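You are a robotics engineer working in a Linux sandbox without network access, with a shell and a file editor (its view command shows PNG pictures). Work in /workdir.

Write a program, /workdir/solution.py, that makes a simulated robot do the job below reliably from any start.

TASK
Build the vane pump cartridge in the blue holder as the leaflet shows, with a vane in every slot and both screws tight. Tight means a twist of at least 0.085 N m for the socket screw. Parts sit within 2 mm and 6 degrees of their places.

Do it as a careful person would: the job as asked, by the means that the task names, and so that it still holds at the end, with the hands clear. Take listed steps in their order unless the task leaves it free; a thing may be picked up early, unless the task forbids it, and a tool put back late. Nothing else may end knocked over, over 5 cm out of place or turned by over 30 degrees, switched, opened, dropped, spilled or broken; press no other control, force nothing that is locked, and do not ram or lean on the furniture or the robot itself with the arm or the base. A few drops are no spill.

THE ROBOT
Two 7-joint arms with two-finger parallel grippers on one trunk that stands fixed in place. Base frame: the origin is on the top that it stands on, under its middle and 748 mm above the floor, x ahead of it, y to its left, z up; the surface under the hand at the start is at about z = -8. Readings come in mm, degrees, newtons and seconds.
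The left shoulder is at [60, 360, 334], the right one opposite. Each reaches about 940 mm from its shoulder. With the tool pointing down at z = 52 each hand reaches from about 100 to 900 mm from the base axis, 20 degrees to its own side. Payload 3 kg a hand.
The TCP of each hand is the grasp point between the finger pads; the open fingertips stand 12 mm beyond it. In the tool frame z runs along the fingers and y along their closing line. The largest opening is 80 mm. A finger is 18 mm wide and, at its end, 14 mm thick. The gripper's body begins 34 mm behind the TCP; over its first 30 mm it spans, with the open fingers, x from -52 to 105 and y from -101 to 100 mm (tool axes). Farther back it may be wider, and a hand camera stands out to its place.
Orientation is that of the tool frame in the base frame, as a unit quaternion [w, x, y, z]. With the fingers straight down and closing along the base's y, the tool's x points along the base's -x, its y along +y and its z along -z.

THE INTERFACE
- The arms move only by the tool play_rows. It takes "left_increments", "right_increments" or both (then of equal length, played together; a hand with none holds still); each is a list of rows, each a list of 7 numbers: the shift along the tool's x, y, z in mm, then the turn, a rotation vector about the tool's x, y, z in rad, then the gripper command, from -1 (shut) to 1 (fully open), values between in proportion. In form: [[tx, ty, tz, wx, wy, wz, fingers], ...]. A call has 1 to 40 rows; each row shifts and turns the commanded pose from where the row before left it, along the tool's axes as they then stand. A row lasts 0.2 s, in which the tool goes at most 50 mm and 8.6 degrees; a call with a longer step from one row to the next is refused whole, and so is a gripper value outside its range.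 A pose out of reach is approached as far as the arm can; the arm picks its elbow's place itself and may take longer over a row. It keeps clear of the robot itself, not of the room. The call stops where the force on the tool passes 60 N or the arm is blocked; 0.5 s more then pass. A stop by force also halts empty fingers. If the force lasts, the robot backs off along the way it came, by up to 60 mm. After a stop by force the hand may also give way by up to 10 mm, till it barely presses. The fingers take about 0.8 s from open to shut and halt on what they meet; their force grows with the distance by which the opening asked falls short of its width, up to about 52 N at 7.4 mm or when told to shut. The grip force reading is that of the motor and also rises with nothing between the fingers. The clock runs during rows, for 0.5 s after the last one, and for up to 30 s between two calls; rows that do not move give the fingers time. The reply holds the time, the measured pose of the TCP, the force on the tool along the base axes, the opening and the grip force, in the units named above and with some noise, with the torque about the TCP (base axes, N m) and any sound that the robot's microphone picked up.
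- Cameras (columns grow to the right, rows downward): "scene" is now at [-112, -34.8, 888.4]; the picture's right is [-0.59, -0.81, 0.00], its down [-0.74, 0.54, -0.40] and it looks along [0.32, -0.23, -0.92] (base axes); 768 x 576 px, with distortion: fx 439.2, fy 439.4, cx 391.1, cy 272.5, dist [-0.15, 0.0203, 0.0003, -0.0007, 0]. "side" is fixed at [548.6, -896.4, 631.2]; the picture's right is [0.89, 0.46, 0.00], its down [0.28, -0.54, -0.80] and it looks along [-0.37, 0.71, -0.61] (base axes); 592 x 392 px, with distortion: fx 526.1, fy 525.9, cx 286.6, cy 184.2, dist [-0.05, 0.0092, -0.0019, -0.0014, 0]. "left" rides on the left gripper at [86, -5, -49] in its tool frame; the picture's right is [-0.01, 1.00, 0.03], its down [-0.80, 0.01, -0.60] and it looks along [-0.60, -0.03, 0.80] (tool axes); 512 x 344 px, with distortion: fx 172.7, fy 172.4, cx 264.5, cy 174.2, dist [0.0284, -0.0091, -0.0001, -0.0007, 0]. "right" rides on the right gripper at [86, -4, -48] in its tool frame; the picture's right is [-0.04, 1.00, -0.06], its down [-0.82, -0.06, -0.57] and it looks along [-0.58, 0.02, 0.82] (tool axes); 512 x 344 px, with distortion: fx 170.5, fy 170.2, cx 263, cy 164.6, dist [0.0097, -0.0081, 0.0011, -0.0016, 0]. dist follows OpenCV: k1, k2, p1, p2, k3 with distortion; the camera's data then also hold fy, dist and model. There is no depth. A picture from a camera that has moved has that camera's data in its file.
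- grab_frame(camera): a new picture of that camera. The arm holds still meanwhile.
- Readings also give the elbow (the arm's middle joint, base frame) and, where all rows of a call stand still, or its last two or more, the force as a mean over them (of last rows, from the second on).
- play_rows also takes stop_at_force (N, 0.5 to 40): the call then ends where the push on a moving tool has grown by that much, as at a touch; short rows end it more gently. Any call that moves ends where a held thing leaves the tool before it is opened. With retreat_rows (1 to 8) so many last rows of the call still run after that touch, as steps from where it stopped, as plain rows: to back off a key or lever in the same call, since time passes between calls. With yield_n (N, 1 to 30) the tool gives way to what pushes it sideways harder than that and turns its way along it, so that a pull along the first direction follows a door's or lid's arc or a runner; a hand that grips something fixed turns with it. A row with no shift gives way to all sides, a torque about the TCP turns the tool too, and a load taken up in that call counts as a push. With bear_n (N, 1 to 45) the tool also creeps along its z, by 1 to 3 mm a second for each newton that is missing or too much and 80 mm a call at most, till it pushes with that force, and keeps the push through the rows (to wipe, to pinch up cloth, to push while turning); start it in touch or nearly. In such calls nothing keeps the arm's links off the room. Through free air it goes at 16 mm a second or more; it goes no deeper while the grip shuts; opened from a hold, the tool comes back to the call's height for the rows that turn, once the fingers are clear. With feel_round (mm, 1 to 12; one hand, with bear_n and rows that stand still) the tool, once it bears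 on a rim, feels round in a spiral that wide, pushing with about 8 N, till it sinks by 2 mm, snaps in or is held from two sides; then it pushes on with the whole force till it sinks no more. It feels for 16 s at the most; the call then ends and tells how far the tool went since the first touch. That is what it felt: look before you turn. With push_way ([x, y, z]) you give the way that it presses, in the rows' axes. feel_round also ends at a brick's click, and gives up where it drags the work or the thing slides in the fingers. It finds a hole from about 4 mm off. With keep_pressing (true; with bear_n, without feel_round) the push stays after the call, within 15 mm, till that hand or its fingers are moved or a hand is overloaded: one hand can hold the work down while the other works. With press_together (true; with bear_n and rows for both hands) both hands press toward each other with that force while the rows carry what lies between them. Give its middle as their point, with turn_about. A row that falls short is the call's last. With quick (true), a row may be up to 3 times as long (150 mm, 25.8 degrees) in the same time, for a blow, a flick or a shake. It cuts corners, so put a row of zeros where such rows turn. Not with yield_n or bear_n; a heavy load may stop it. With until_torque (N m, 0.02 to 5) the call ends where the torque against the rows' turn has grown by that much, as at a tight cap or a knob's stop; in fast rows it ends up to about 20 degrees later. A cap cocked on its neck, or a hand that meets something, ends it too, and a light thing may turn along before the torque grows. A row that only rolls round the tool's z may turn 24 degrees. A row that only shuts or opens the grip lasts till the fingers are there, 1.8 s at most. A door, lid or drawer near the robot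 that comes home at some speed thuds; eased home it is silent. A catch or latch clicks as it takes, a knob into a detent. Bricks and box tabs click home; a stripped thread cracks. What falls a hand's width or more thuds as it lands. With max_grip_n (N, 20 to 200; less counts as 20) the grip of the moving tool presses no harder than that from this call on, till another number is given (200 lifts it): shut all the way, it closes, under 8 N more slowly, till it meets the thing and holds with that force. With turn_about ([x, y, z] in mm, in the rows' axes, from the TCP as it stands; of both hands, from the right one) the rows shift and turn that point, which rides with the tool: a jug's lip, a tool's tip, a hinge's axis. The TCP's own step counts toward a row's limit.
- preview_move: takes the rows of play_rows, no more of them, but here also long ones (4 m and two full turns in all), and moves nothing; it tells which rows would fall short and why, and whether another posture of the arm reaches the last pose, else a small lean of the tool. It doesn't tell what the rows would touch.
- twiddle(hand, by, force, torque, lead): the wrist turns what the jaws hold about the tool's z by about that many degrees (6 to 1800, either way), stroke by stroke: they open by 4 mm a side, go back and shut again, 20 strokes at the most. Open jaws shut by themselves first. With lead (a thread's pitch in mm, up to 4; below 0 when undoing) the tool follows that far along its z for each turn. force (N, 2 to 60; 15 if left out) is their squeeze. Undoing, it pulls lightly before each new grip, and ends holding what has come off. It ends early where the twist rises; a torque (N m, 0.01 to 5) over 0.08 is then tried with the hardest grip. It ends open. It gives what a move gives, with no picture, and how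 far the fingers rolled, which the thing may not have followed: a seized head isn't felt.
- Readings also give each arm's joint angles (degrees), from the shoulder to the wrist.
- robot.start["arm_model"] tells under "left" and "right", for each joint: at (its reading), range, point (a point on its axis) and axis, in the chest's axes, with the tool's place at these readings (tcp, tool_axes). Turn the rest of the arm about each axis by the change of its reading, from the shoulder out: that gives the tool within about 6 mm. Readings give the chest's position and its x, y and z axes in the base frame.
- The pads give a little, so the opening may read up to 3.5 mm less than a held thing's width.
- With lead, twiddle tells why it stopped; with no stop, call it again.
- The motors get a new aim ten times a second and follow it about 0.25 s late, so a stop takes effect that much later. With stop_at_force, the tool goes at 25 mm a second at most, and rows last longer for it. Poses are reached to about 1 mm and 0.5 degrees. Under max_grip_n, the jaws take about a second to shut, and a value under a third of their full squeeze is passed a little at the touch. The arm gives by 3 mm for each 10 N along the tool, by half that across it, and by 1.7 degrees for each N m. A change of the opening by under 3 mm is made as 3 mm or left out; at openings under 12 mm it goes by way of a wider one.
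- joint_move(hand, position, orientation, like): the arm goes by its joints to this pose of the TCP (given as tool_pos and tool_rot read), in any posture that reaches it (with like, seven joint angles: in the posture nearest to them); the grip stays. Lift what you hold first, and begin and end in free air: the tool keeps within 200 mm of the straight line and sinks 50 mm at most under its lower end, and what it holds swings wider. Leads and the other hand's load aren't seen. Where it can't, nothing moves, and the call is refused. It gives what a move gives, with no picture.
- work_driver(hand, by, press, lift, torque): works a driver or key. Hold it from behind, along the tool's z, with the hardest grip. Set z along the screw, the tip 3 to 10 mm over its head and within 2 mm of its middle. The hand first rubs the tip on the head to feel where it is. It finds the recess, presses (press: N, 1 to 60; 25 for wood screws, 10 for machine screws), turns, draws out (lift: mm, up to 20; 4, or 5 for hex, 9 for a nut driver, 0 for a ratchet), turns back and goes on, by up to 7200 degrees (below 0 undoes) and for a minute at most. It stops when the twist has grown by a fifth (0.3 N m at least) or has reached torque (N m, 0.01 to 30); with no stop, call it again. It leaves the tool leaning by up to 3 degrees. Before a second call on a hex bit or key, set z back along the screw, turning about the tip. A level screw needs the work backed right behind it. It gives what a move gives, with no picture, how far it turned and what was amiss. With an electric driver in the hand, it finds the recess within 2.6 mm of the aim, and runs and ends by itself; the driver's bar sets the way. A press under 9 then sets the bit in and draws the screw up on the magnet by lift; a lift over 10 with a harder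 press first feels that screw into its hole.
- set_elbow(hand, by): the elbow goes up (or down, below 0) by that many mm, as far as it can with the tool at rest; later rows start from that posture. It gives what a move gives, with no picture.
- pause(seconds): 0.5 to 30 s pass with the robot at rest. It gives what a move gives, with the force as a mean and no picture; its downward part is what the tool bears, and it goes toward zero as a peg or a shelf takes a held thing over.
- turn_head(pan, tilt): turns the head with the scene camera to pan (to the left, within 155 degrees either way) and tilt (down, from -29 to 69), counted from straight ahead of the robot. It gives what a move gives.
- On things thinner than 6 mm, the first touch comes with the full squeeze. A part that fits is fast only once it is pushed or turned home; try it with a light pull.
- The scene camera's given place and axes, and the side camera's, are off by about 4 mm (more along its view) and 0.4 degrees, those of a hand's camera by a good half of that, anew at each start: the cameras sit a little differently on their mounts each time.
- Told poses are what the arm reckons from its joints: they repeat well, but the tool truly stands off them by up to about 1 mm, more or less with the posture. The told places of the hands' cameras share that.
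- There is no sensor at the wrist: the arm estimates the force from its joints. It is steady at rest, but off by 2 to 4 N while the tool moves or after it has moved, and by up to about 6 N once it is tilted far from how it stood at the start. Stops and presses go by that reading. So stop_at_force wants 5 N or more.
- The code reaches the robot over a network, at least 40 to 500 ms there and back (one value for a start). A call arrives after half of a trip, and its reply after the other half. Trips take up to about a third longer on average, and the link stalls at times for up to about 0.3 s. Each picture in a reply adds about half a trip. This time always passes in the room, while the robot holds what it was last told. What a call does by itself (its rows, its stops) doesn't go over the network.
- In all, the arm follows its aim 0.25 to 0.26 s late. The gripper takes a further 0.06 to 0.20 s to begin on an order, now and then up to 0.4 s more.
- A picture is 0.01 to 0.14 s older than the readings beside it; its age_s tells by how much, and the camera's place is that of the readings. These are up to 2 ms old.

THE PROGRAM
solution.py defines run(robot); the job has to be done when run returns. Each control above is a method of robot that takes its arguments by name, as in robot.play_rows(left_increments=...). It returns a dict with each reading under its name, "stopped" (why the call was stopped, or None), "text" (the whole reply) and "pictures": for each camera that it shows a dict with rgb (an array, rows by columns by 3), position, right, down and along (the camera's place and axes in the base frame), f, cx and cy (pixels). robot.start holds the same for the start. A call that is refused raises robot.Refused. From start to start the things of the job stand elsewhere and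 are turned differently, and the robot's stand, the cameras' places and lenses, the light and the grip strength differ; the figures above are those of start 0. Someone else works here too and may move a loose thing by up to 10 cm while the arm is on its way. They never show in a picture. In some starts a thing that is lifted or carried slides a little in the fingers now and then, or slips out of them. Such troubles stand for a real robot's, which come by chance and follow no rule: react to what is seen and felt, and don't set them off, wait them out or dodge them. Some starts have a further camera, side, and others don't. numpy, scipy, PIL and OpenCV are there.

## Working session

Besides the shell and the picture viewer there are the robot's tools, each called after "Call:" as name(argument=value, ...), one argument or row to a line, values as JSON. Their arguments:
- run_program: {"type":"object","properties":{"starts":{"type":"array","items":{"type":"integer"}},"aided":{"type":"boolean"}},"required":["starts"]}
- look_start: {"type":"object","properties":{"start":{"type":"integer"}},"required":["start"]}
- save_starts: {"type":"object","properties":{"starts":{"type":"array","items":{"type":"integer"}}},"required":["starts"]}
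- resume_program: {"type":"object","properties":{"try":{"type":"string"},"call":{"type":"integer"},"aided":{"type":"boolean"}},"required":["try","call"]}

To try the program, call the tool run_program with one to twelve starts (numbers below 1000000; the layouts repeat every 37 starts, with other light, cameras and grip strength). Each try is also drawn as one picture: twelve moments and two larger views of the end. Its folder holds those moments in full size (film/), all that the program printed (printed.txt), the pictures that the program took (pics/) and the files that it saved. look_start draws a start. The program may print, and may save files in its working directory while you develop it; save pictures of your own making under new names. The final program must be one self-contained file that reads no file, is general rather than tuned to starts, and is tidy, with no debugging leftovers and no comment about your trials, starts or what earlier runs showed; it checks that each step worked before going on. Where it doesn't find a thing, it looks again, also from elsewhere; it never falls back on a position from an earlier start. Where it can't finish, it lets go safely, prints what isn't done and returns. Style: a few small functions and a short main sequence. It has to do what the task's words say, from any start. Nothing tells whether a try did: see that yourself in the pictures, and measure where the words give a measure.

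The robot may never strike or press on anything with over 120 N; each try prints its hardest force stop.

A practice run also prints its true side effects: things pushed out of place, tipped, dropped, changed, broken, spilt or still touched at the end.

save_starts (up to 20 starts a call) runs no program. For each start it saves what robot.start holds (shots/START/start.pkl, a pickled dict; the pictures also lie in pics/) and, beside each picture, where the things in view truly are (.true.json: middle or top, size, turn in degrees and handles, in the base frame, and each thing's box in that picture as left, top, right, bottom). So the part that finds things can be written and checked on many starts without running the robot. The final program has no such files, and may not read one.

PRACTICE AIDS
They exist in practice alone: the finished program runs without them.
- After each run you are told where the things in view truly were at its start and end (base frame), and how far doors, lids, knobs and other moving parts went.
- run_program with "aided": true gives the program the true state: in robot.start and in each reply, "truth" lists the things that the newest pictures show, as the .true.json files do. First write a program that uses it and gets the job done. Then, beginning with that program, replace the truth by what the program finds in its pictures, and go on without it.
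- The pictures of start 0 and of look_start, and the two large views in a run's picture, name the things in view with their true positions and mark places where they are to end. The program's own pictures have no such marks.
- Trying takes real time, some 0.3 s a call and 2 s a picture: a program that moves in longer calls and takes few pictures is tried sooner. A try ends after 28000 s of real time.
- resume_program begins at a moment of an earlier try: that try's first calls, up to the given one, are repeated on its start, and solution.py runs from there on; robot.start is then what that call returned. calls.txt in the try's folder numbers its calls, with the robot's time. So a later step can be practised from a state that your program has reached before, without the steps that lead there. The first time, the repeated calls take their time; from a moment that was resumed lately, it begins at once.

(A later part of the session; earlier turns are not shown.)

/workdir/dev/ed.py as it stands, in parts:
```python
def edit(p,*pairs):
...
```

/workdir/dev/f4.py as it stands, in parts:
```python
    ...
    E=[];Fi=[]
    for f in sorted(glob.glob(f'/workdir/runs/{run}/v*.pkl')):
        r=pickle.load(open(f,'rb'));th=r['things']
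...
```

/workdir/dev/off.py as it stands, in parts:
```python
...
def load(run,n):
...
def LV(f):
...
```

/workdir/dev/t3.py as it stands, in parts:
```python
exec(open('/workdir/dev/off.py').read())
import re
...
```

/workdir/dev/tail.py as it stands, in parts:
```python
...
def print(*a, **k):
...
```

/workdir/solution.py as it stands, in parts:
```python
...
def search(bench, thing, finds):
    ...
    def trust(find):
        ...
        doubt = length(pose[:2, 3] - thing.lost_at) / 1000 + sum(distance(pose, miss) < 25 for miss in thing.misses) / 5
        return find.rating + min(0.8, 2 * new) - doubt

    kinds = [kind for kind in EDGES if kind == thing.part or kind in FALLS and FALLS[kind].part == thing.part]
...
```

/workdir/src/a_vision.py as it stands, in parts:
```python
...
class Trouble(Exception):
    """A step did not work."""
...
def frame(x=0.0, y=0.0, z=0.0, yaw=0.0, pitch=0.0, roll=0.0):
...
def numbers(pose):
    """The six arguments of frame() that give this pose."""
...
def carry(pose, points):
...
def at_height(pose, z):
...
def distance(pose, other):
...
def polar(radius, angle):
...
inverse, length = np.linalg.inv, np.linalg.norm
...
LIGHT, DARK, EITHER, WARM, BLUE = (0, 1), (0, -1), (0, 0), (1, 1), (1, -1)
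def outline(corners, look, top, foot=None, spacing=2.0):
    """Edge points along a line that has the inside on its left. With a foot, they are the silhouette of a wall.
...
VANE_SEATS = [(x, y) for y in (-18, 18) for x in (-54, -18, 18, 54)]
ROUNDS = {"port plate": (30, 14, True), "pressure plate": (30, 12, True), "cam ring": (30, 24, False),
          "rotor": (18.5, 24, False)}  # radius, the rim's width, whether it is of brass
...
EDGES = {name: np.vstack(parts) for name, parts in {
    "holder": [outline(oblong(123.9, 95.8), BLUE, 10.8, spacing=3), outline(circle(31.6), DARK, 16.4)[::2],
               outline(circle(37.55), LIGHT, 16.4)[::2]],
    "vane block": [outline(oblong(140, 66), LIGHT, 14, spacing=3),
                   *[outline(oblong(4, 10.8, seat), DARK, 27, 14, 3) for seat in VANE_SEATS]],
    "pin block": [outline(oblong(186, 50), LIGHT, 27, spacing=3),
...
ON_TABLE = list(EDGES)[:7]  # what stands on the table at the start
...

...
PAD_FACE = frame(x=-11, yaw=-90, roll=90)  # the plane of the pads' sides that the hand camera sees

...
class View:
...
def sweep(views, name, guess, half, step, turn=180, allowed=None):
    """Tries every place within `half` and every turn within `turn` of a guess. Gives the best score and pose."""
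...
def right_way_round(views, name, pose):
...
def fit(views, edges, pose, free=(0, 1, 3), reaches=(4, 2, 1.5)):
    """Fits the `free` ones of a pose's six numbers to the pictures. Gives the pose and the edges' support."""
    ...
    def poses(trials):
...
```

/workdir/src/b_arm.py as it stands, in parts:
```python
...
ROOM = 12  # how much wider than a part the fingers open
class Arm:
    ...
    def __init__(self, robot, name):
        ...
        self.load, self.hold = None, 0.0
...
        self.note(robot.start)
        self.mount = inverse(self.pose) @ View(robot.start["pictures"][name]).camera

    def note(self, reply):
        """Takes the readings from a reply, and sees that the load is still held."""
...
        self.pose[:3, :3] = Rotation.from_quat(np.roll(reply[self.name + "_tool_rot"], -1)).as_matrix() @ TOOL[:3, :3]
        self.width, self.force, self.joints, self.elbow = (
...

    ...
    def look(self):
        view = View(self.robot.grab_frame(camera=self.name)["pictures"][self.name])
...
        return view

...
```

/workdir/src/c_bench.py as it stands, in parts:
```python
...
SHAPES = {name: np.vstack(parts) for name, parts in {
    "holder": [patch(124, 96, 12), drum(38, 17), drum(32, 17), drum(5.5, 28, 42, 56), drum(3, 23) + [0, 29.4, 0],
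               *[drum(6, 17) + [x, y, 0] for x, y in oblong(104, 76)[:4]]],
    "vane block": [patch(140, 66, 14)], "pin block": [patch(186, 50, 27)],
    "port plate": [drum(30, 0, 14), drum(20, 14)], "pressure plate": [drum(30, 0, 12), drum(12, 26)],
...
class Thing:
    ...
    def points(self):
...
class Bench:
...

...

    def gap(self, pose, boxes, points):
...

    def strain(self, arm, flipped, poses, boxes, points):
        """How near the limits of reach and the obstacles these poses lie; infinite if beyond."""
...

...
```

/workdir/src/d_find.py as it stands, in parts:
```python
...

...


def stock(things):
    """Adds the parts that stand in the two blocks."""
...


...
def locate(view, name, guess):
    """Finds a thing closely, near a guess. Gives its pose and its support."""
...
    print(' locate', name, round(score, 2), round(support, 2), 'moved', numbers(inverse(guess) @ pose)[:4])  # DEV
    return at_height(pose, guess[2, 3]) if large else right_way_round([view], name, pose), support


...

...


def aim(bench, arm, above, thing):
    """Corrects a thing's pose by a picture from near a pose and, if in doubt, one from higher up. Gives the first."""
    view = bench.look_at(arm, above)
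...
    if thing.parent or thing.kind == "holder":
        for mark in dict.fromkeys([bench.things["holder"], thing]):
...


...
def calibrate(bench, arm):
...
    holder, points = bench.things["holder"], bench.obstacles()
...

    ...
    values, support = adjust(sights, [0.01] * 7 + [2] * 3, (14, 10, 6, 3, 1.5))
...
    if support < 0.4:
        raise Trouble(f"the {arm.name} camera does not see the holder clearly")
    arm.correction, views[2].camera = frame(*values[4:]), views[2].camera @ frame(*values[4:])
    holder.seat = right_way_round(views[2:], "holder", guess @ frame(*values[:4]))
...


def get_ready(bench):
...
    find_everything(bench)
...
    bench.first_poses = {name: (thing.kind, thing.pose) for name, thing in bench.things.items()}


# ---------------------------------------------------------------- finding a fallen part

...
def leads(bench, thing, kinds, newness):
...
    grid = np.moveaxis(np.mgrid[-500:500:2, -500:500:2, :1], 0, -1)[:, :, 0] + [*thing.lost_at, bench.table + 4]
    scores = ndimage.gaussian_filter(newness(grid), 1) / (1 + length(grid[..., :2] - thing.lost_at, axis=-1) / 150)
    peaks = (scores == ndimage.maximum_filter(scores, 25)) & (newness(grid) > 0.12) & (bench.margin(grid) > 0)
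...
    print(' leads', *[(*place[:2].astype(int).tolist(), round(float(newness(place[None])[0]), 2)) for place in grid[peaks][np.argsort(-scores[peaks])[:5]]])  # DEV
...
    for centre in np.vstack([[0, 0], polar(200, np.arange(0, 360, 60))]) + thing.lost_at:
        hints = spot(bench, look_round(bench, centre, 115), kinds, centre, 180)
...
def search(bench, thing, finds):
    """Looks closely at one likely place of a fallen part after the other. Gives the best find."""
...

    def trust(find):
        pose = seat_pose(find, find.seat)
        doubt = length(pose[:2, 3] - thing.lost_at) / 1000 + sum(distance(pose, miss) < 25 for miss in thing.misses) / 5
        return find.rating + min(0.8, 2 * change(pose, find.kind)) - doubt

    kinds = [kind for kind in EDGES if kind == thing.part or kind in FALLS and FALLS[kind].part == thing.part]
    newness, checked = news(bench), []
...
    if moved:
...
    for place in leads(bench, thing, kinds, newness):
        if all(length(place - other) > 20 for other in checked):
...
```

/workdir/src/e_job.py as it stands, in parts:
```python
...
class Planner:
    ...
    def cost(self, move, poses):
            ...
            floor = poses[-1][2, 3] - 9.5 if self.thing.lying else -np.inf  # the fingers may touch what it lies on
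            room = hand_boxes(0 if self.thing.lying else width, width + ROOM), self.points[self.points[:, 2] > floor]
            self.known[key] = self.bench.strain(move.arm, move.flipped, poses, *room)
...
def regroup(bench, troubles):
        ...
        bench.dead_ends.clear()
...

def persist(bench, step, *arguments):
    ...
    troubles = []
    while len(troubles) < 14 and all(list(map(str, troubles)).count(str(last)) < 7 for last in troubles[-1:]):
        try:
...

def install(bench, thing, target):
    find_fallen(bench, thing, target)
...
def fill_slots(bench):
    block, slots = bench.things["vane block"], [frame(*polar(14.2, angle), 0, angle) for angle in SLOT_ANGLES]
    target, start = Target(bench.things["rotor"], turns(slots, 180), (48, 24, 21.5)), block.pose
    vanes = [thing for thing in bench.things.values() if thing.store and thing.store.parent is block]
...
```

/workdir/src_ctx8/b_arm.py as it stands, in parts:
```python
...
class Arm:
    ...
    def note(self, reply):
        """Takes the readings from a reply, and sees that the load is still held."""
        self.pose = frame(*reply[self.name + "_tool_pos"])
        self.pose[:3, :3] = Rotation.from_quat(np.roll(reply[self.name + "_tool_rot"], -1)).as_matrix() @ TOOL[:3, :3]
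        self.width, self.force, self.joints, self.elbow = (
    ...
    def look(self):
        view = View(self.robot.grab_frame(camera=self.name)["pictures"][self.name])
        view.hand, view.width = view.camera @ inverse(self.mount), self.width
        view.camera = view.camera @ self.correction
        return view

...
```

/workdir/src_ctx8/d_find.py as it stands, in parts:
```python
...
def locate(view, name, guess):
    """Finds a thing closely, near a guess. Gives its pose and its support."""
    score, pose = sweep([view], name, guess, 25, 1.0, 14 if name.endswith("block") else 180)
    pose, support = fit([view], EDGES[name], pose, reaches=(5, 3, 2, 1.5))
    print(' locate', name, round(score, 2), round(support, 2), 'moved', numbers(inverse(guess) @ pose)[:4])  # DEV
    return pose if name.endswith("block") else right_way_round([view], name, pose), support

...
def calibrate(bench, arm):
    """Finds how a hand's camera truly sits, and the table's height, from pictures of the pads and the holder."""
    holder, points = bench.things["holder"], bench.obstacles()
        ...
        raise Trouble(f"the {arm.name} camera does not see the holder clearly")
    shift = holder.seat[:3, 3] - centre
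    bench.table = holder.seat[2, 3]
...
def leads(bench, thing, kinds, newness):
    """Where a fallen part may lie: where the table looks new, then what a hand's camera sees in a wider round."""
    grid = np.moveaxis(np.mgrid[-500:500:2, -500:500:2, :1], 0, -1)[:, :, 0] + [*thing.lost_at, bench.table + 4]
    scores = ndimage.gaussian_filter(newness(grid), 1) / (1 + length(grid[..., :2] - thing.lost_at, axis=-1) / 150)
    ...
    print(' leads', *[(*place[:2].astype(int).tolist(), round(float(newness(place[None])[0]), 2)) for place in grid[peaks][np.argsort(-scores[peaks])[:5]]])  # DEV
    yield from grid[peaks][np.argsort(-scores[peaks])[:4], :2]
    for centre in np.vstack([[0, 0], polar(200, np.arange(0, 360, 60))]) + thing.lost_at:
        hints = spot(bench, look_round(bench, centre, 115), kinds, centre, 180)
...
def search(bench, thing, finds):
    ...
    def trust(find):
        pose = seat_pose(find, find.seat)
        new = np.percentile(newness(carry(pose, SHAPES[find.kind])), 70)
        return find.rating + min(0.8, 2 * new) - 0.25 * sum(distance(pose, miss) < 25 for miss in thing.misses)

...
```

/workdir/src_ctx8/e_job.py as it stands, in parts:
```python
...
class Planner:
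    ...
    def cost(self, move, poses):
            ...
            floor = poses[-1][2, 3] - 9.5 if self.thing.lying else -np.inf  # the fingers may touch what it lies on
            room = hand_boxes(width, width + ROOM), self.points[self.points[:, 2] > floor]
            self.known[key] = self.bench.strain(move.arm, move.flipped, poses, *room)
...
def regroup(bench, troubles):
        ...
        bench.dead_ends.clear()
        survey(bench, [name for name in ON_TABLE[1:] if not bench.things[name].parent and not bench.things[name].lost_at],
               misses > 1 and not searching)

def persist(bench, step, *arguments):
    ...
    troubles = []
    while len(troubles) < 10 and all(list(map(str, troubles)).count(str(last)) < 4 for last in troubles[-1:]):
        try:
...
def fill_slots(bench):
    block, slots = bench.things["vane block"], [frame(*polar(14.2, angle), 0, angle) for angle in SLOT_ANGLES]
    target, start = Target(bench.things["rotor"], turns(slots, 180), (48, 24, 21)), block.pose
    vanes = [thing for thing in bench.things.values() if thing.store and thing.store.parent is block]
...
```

View /workdir/out/m.png

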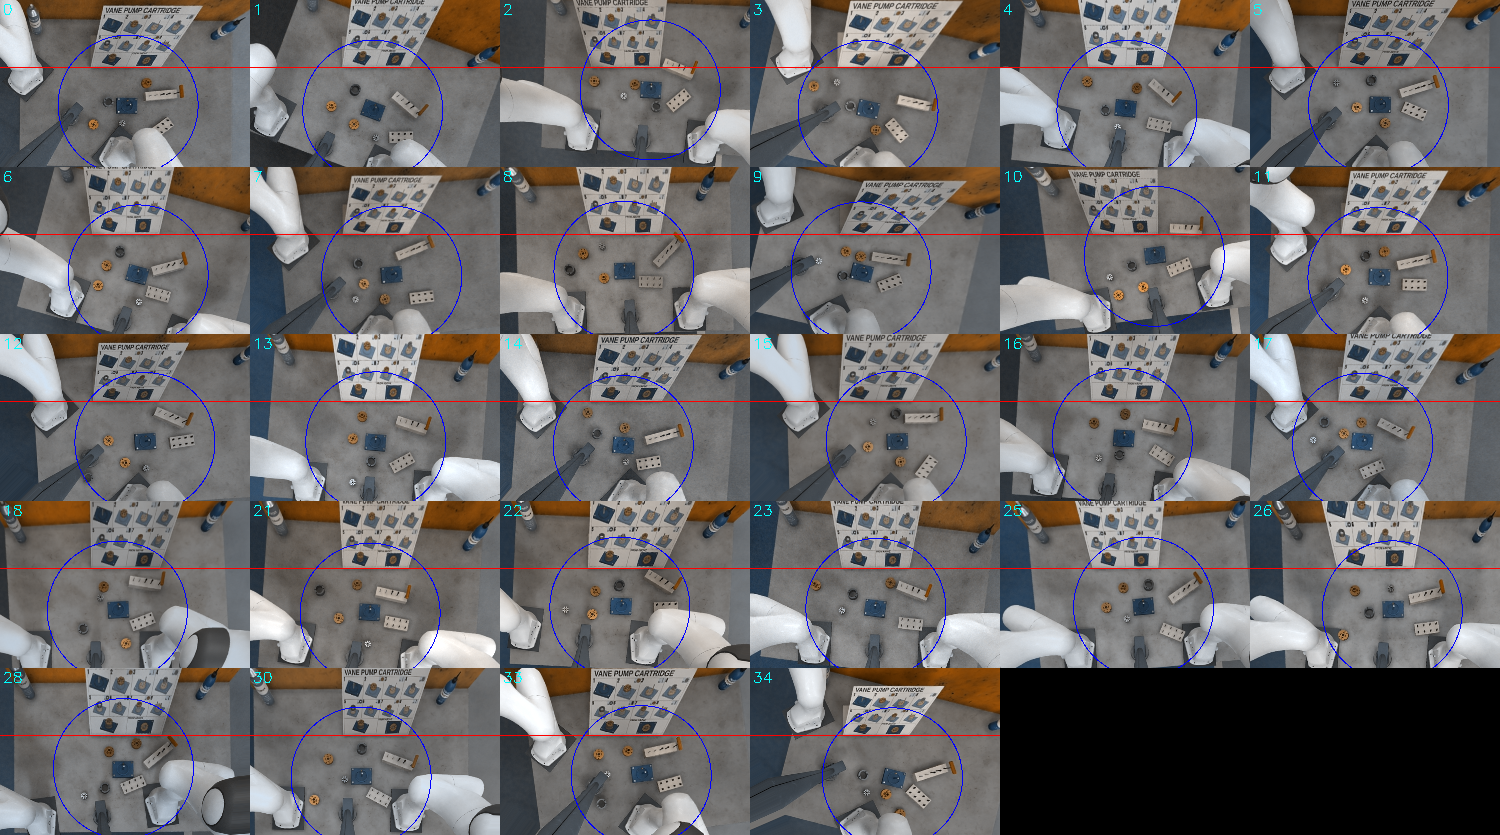

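```bash
cd /workdir/dev && cat > e1.py <<'E'
from ed import edit
edit('src/a_vision.py',
('''PAD_FACE = ''','''KEY_TIP = np.vstack([outline(polar(2.5, np.linspace(90, 270, 9)), DARK, 0),  # as its hand's camera sees it
                     *[outline(polar(2.5, np.array([a - 9, a + 9])), DARK, z) for a in (90, 270) for z in (3, 6, 9)]])
PAD_FACE = '''))
edit('src/b_arm.py',
('        self.correction = np.eye(4)\n','        self.bias, self.correction = np.eye(4), np.eye(4)  # of the places that it tells, and of its camera\n'),
('''        self.pose = frame(*reply[self.name + "_tool_pos"])
''','''        self.pose = self.bias @ frame(*reply[self.name + "_tool_pos"])
'''),
('''        view.hand, view.width = view.camera @ inverse(self.mount), self.width
        view.camera = view.camera @ self.correction
''','''        view.hand, view.width = self.bias @ view.camera @ inverse(self.mount), self.width
        view.camera = self.bias @ view.camera @ self.correction
'''))
edit('src/c_bench.py',
(('    def gap(self','    def strain'),'''    def margin(self, points):
        """How far points lie from the back of the bench, where unknown things stand: far off, behind the leaflet."""
        return np.maximum(440 - length(points[..., :2] - self.things["holder"].pose[:2, 3], axis=-1),
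                          (self.leaflet_foot[:3, 3] - points) @ self.leaflet_foot[:3, 1] - 40)

    def gap(self, pose, boxes, points):
        """The least gap between the hand and the points, the table (its fingers aside) or the back of the bench."""
        height = (HAND_BODY @ pose[2, :3]).min() + pose[2, 3] - self.table
        return min(clearance(pose, boxes, points), height, max(self.margin(pose[:3, 3]), height - 380))

'''))
edit('src/d_find.py',
('''    score, pose = sweep([view], name, guess, 25, 1.0, 14 if name.endswith("block") else 180)
    pose, support = fit([view], EDGES[name], pose, reaches=(5, 3, 2, 1.5))
''','''    large = name.endswith("block")
    score, pose = sweep([view], name, guess, 25, 1.0, 14 if large else 180)
    pose, support = fit([view], EDGES[name], pose, range(4) if large else (0, 1, 3), (5, 3, 2, 1.5))
'''),
('''    return pose if name.endswith("block") else right''','''    return at_height(pose, guess[2, 3]) if large else right'''),
(('    shift = holder.seat[:3, 3] - centre','# ---------------------------------------------------------------- finding a fallen'),
'''    return holder.seat[:3, 3] - centre


def get_ready(bench):
    """Finds all things, and makes the scene camera and the right arm agree with the left arm on their places."""
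    find_everything(bench)
    bench.scene_error = persist(bench, calibrate, bench.left)
    bench.table += bench.scene_error[2]
    bench.leaflet += bench.scene_error
    for name in ON_TABLE[1:]:
        bench.things[name].seat = frame(*bench.scene_error) @ bench.things[name].seat
    bench.right.bias = frame(*-persist(bench, calibrate, bench.right))
    bench.right.pose = bench.right.bias @ bench.right.pose
    bench.things["holder"].seat = bench.right.bias @ bench.things["holder"].seat
    bench.first_poses = {name: (thing.kind, thing.pose) for name, thing in bench.things.items()}


'''),
('''    arm.correction, views[2].camera = frame(*values[4:]), views[2].camera @ frame(*values[4:])
    holder.seat = right_way_round(views[2:], "holder", guess @ frame(*values[:4]))
    print('calib', arm.name, numbers(poses[0])[4], numbers(holder.seat)[:4], values[4:], round(support, 2))  # DEV
    if support < 0.4:
        raise Trouble(f"the {arm.name} camera does not see the holder clearly")
''','''    print('calib', arm.name, numbers(poses[0])[4], numbers(guess @ frame(*values[:4]))[:4], values[4:], round(support, 2))  # DEV
    if support < 0.4:
        raise Trouble(f"the {arm.name} camera does not see the holder clearly")
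    arm.correction, views[2].camera = frame(*values[4:]), views[2].camera @ frame(*values[4:])
    holder.seat = right_way_round(views[2:], "holder", guess @ frame(*values[:4]))
'''),
('''"""Finds how a hand's camera truly sits, and the table's height, from pictures of the pads and the holder."""''',
 '''"""Finds how a hand's camera sits, from pictures of the pads and the holder. Gives how far off the holder was."""'''),
('''    """Where a fallen part may lie: where the table looks new, then what a hand's camera sees in a wider round."""
''','''    """Where a fallen part may lie: where it fell, where the table looks new, what a hand's camera sees round it."""
'''),
('''& (newness(grid) > 0.12)
''','''& (newness(grid) > 0.12) & (bench.margin(grid) > 0)
    places = list(grid[peaks][np.argsort(-scores[peaks])[:4], :2])
'''),
('''    yield from grid[peaks][np.argsort(-scores[peaks])[:4], :2]
''','''    yield from (*places[:1], np.array(thing.lost_at), *places[1:])
'''),
('''        new = np.percentile(newness(carry(pose, SHAPES[find.kind])), 70)
        doubt''','''        doubt'''),
('''min(0.8, 2 * new) - doubt
''','''min(0.8, 2 * change(pose, find.kind)) - doubt
'''),
('''    def trust(find):
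''','''    def change(pose, kind):
        return np.percentile(newness(carry(pose, SHAPES[kind])), 70)

    def trust(find):
'''),
('''    newness, checked = news(bench), []
''','''    newness, checked = news(bench), []
    moved = [name for name in loose(bench) if name in ROUNDS and change(bench.things[name].pose, name) > 0.15]
    print(' change', *[(name[:5], round(float(change(bench.things[name].pose, name)), 2)) for name in loose(bench)])  # DEV
    if moved:
        survey(bench, moved)
        newness = news(bench)
'''),
('''def stock(things):''','''def loose(bench):
    """The names of the things that stand on the table and can be moved."""
    return [name for name in ON_TABLE[1:] if not bench.things[name].parent and not bench.things[name].lost_at]


def stock(things):'''),
('''def aim(bench''','''def see_tip(view, key):
    """Corrects how the key sits in the fingers. It pivots there as it is worked."""
    depth = -key.seat[2, 3]
    tip, support = fit([view], KEY_TIP, view.hand @ frame(z=-depth), (0, 1), (8, 4, 2))
    x, y, _ = carry(inverse(view.hand), tip[:3, 3])
    print(' tip', np.array([x, y]), round(support, 2))  # DEV
    if support > 0.5:
        key.seat = frame(x, y, -depth, 0, np.degrees(-x / depth)) @ frame(yaw=numbers(key.seat)[3])


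def aim(bench'''),
('''    view = bench.look_at(arm, above)
    if thing.parent or''','''    view = bench.look_at(arm, above)
    if arm.load and arm.load.kind == "key":
        see_tip(view, arm.load)
    if thing.parent or'''))
edit('src/e_job.py',
(('def get_ready','def install'),''),
('''        survey(bench, [name for name in ON_TABLE[1:] if not bench.things[name].parent and not bench.things[name].lost_at],
               misses > 1 and not searching)''','''        survey(bench, loose(bench), misses > 1 and not searching)'''),
('room = hand_boxes(width, width + ROOM), self.points','room = hand_boxes(0 if self.thing.lying else width, width + ROOM), self.points'),
('(48, 24, 21)','(48, 24, 21.5)'),
('len(troubles) < 10 and all(list(map(str, troubles)).count(str(last)) < 4','len(troubles) < 14 and all(list(map(str, troubles)).count(str(last)) < 7'),
)
E
python3 e1.py; cd ..; cat > dev/t2.py <<'E'
exec(open('/workdir/dev/off.py').read())
import io,contextlib
for run in sorted(glob.glob('/workdir/runs/053*')+glob.glob('/workdir/runs/049*')):
    out=[]
    for f in sorted(glob.glob(f'{run}/v*.pkl'))[-16:]:
        r=pickle.load(open(f,'rb'))
        if not 14.5<r['width']<16.6 or distance(r['things']['key'],r['hand'])>80 or r['things']['pressure plate'][2,3]<30: continue
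        v=LV(f);k=Thing('key',inverse(r['hand'])@r['things']['key']);o=io.StringIO()
        with contextlib.redirect_stdout(o): see_tip(v,k)
        out.append(' '.join(o.getvalue()[5:].replace('[','').replace(']','').split()))
    if out: print(run[-3:],' | '.join(out))
E
python3 dev/t2.py
```

```text
104 1.4 0.3 0.9 | 0.3 0.4 0.91 | 0.1 0.5 0.91 | -0.8 0.3 0.88
t74 0.8 -0.5 0.86 | 0.1 -0.2 0.86 | -0.1 -0.1 0.84 | -1.1 0.1 0.82 | -0. 0.2 0.86
t75 -1.6 -0.1 0.9 | -1.6 1.6 0.9 | -2. 1.6 0.83
t81 0.8 -0.3 0.94 | 0.7 0.4 0.69 | 1.1 0.7 0.95
t95 0.7 -1.9 0.8 | 0.3 -0.9 0.85 | -2. -0.3 0.86
t97 1.6 -0.5 0.87 | -1.9 -0.1 0.84 | -5. 0.7 0.9
t99 1.6 -0. 0.86 | 1.5 0.5 0.87 | -0.9 0.6 0.85
113 0. 0.1 0.87 | 3.5 3.4 0.84 | 1. 1. 0.84
117 1.7 -0.4 0.86 | 0.3 0.5 0.92 | -0.3 -0.4 0.92 | 1.2 -0.5 0.91 | 1. 0.6 0.91
119 1.2 -1.2 0.89 | 1.4 0.8 0.89 | 0.6 1.4 0.9
120 0.3 -1.8 0.93 | -0.5 -1. 0.91 | -0.9 0.4 0.88 | -0.8 0.3 0.87 | -1. 0.3 0.89 | -0.9 0.7 0.88 | -1.1 0.3 0.88 | -0.9 0.4 0.9
121 0.6 0.3 0.91 | 1.1 -0.5 0.91 | -0.2 0.3 0.91 | 0.3 0.3 0.91 | -0.9 -0.1 0.91 | -2.7 0.8 0.91 | -1.7 1.2 0.91 | -2.2 0.4 0.87
122 1.5 -0.3 0.85 | -3.3 1.9 0.88 | -3.8 1.8 0.87 | -5.6 1.1 0.85 | 1.1 0.9 0.86 | 0.8 1. 0.83
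124 -1. 0.3 0.84 | -1.3 -0.1 0.85 | -4.3 1.2 0.86 | -2.4 0.7 0.87 | -1.9 0.5 0.87 | -1.9 -0.3 0.87 | -2.4 -0. 0.87 | -3.6 -0.4 0.87 | -2.9 0.2 0.87 | -3.1 0.1 0.87
125 -1.1 -0.8 0.75 | -1.3 -0.6 0.73 | -2.1 -0.6 0.76 | -3.4 -0.7 0.87 | 0.1 0. 0.78 | 0.8 -0.7 0.77 | -0. -1. 0.78 | 0.8 0.2 0.79 | 0.3 0.3 0.77 | 0.3 -0.9 0.8 | 0.1 -0.5 0.78 | -0.6 0.5 0.79 | -2.8 -0.6 0.87 | -0.2 -0.4 0.86
129 -0.3 -0.9 0.84 | -0.7 1.6 0.86 | -2.4 -0. 0.85 | -2.6 0.3 0.86 | -2.8 -0.1 0.85 | -3.4 1.4 0.85 | -2.5 1.7 0.79
145 0.3 -0.5 0.85 | -1.3 1.5 0.88 | -1.7 1.5 0.87 | -1.4 1.6 0.87 | -1.8 1. 0.87 | -0.8 1.2 0.87 | -1.5 1. 0.87
```

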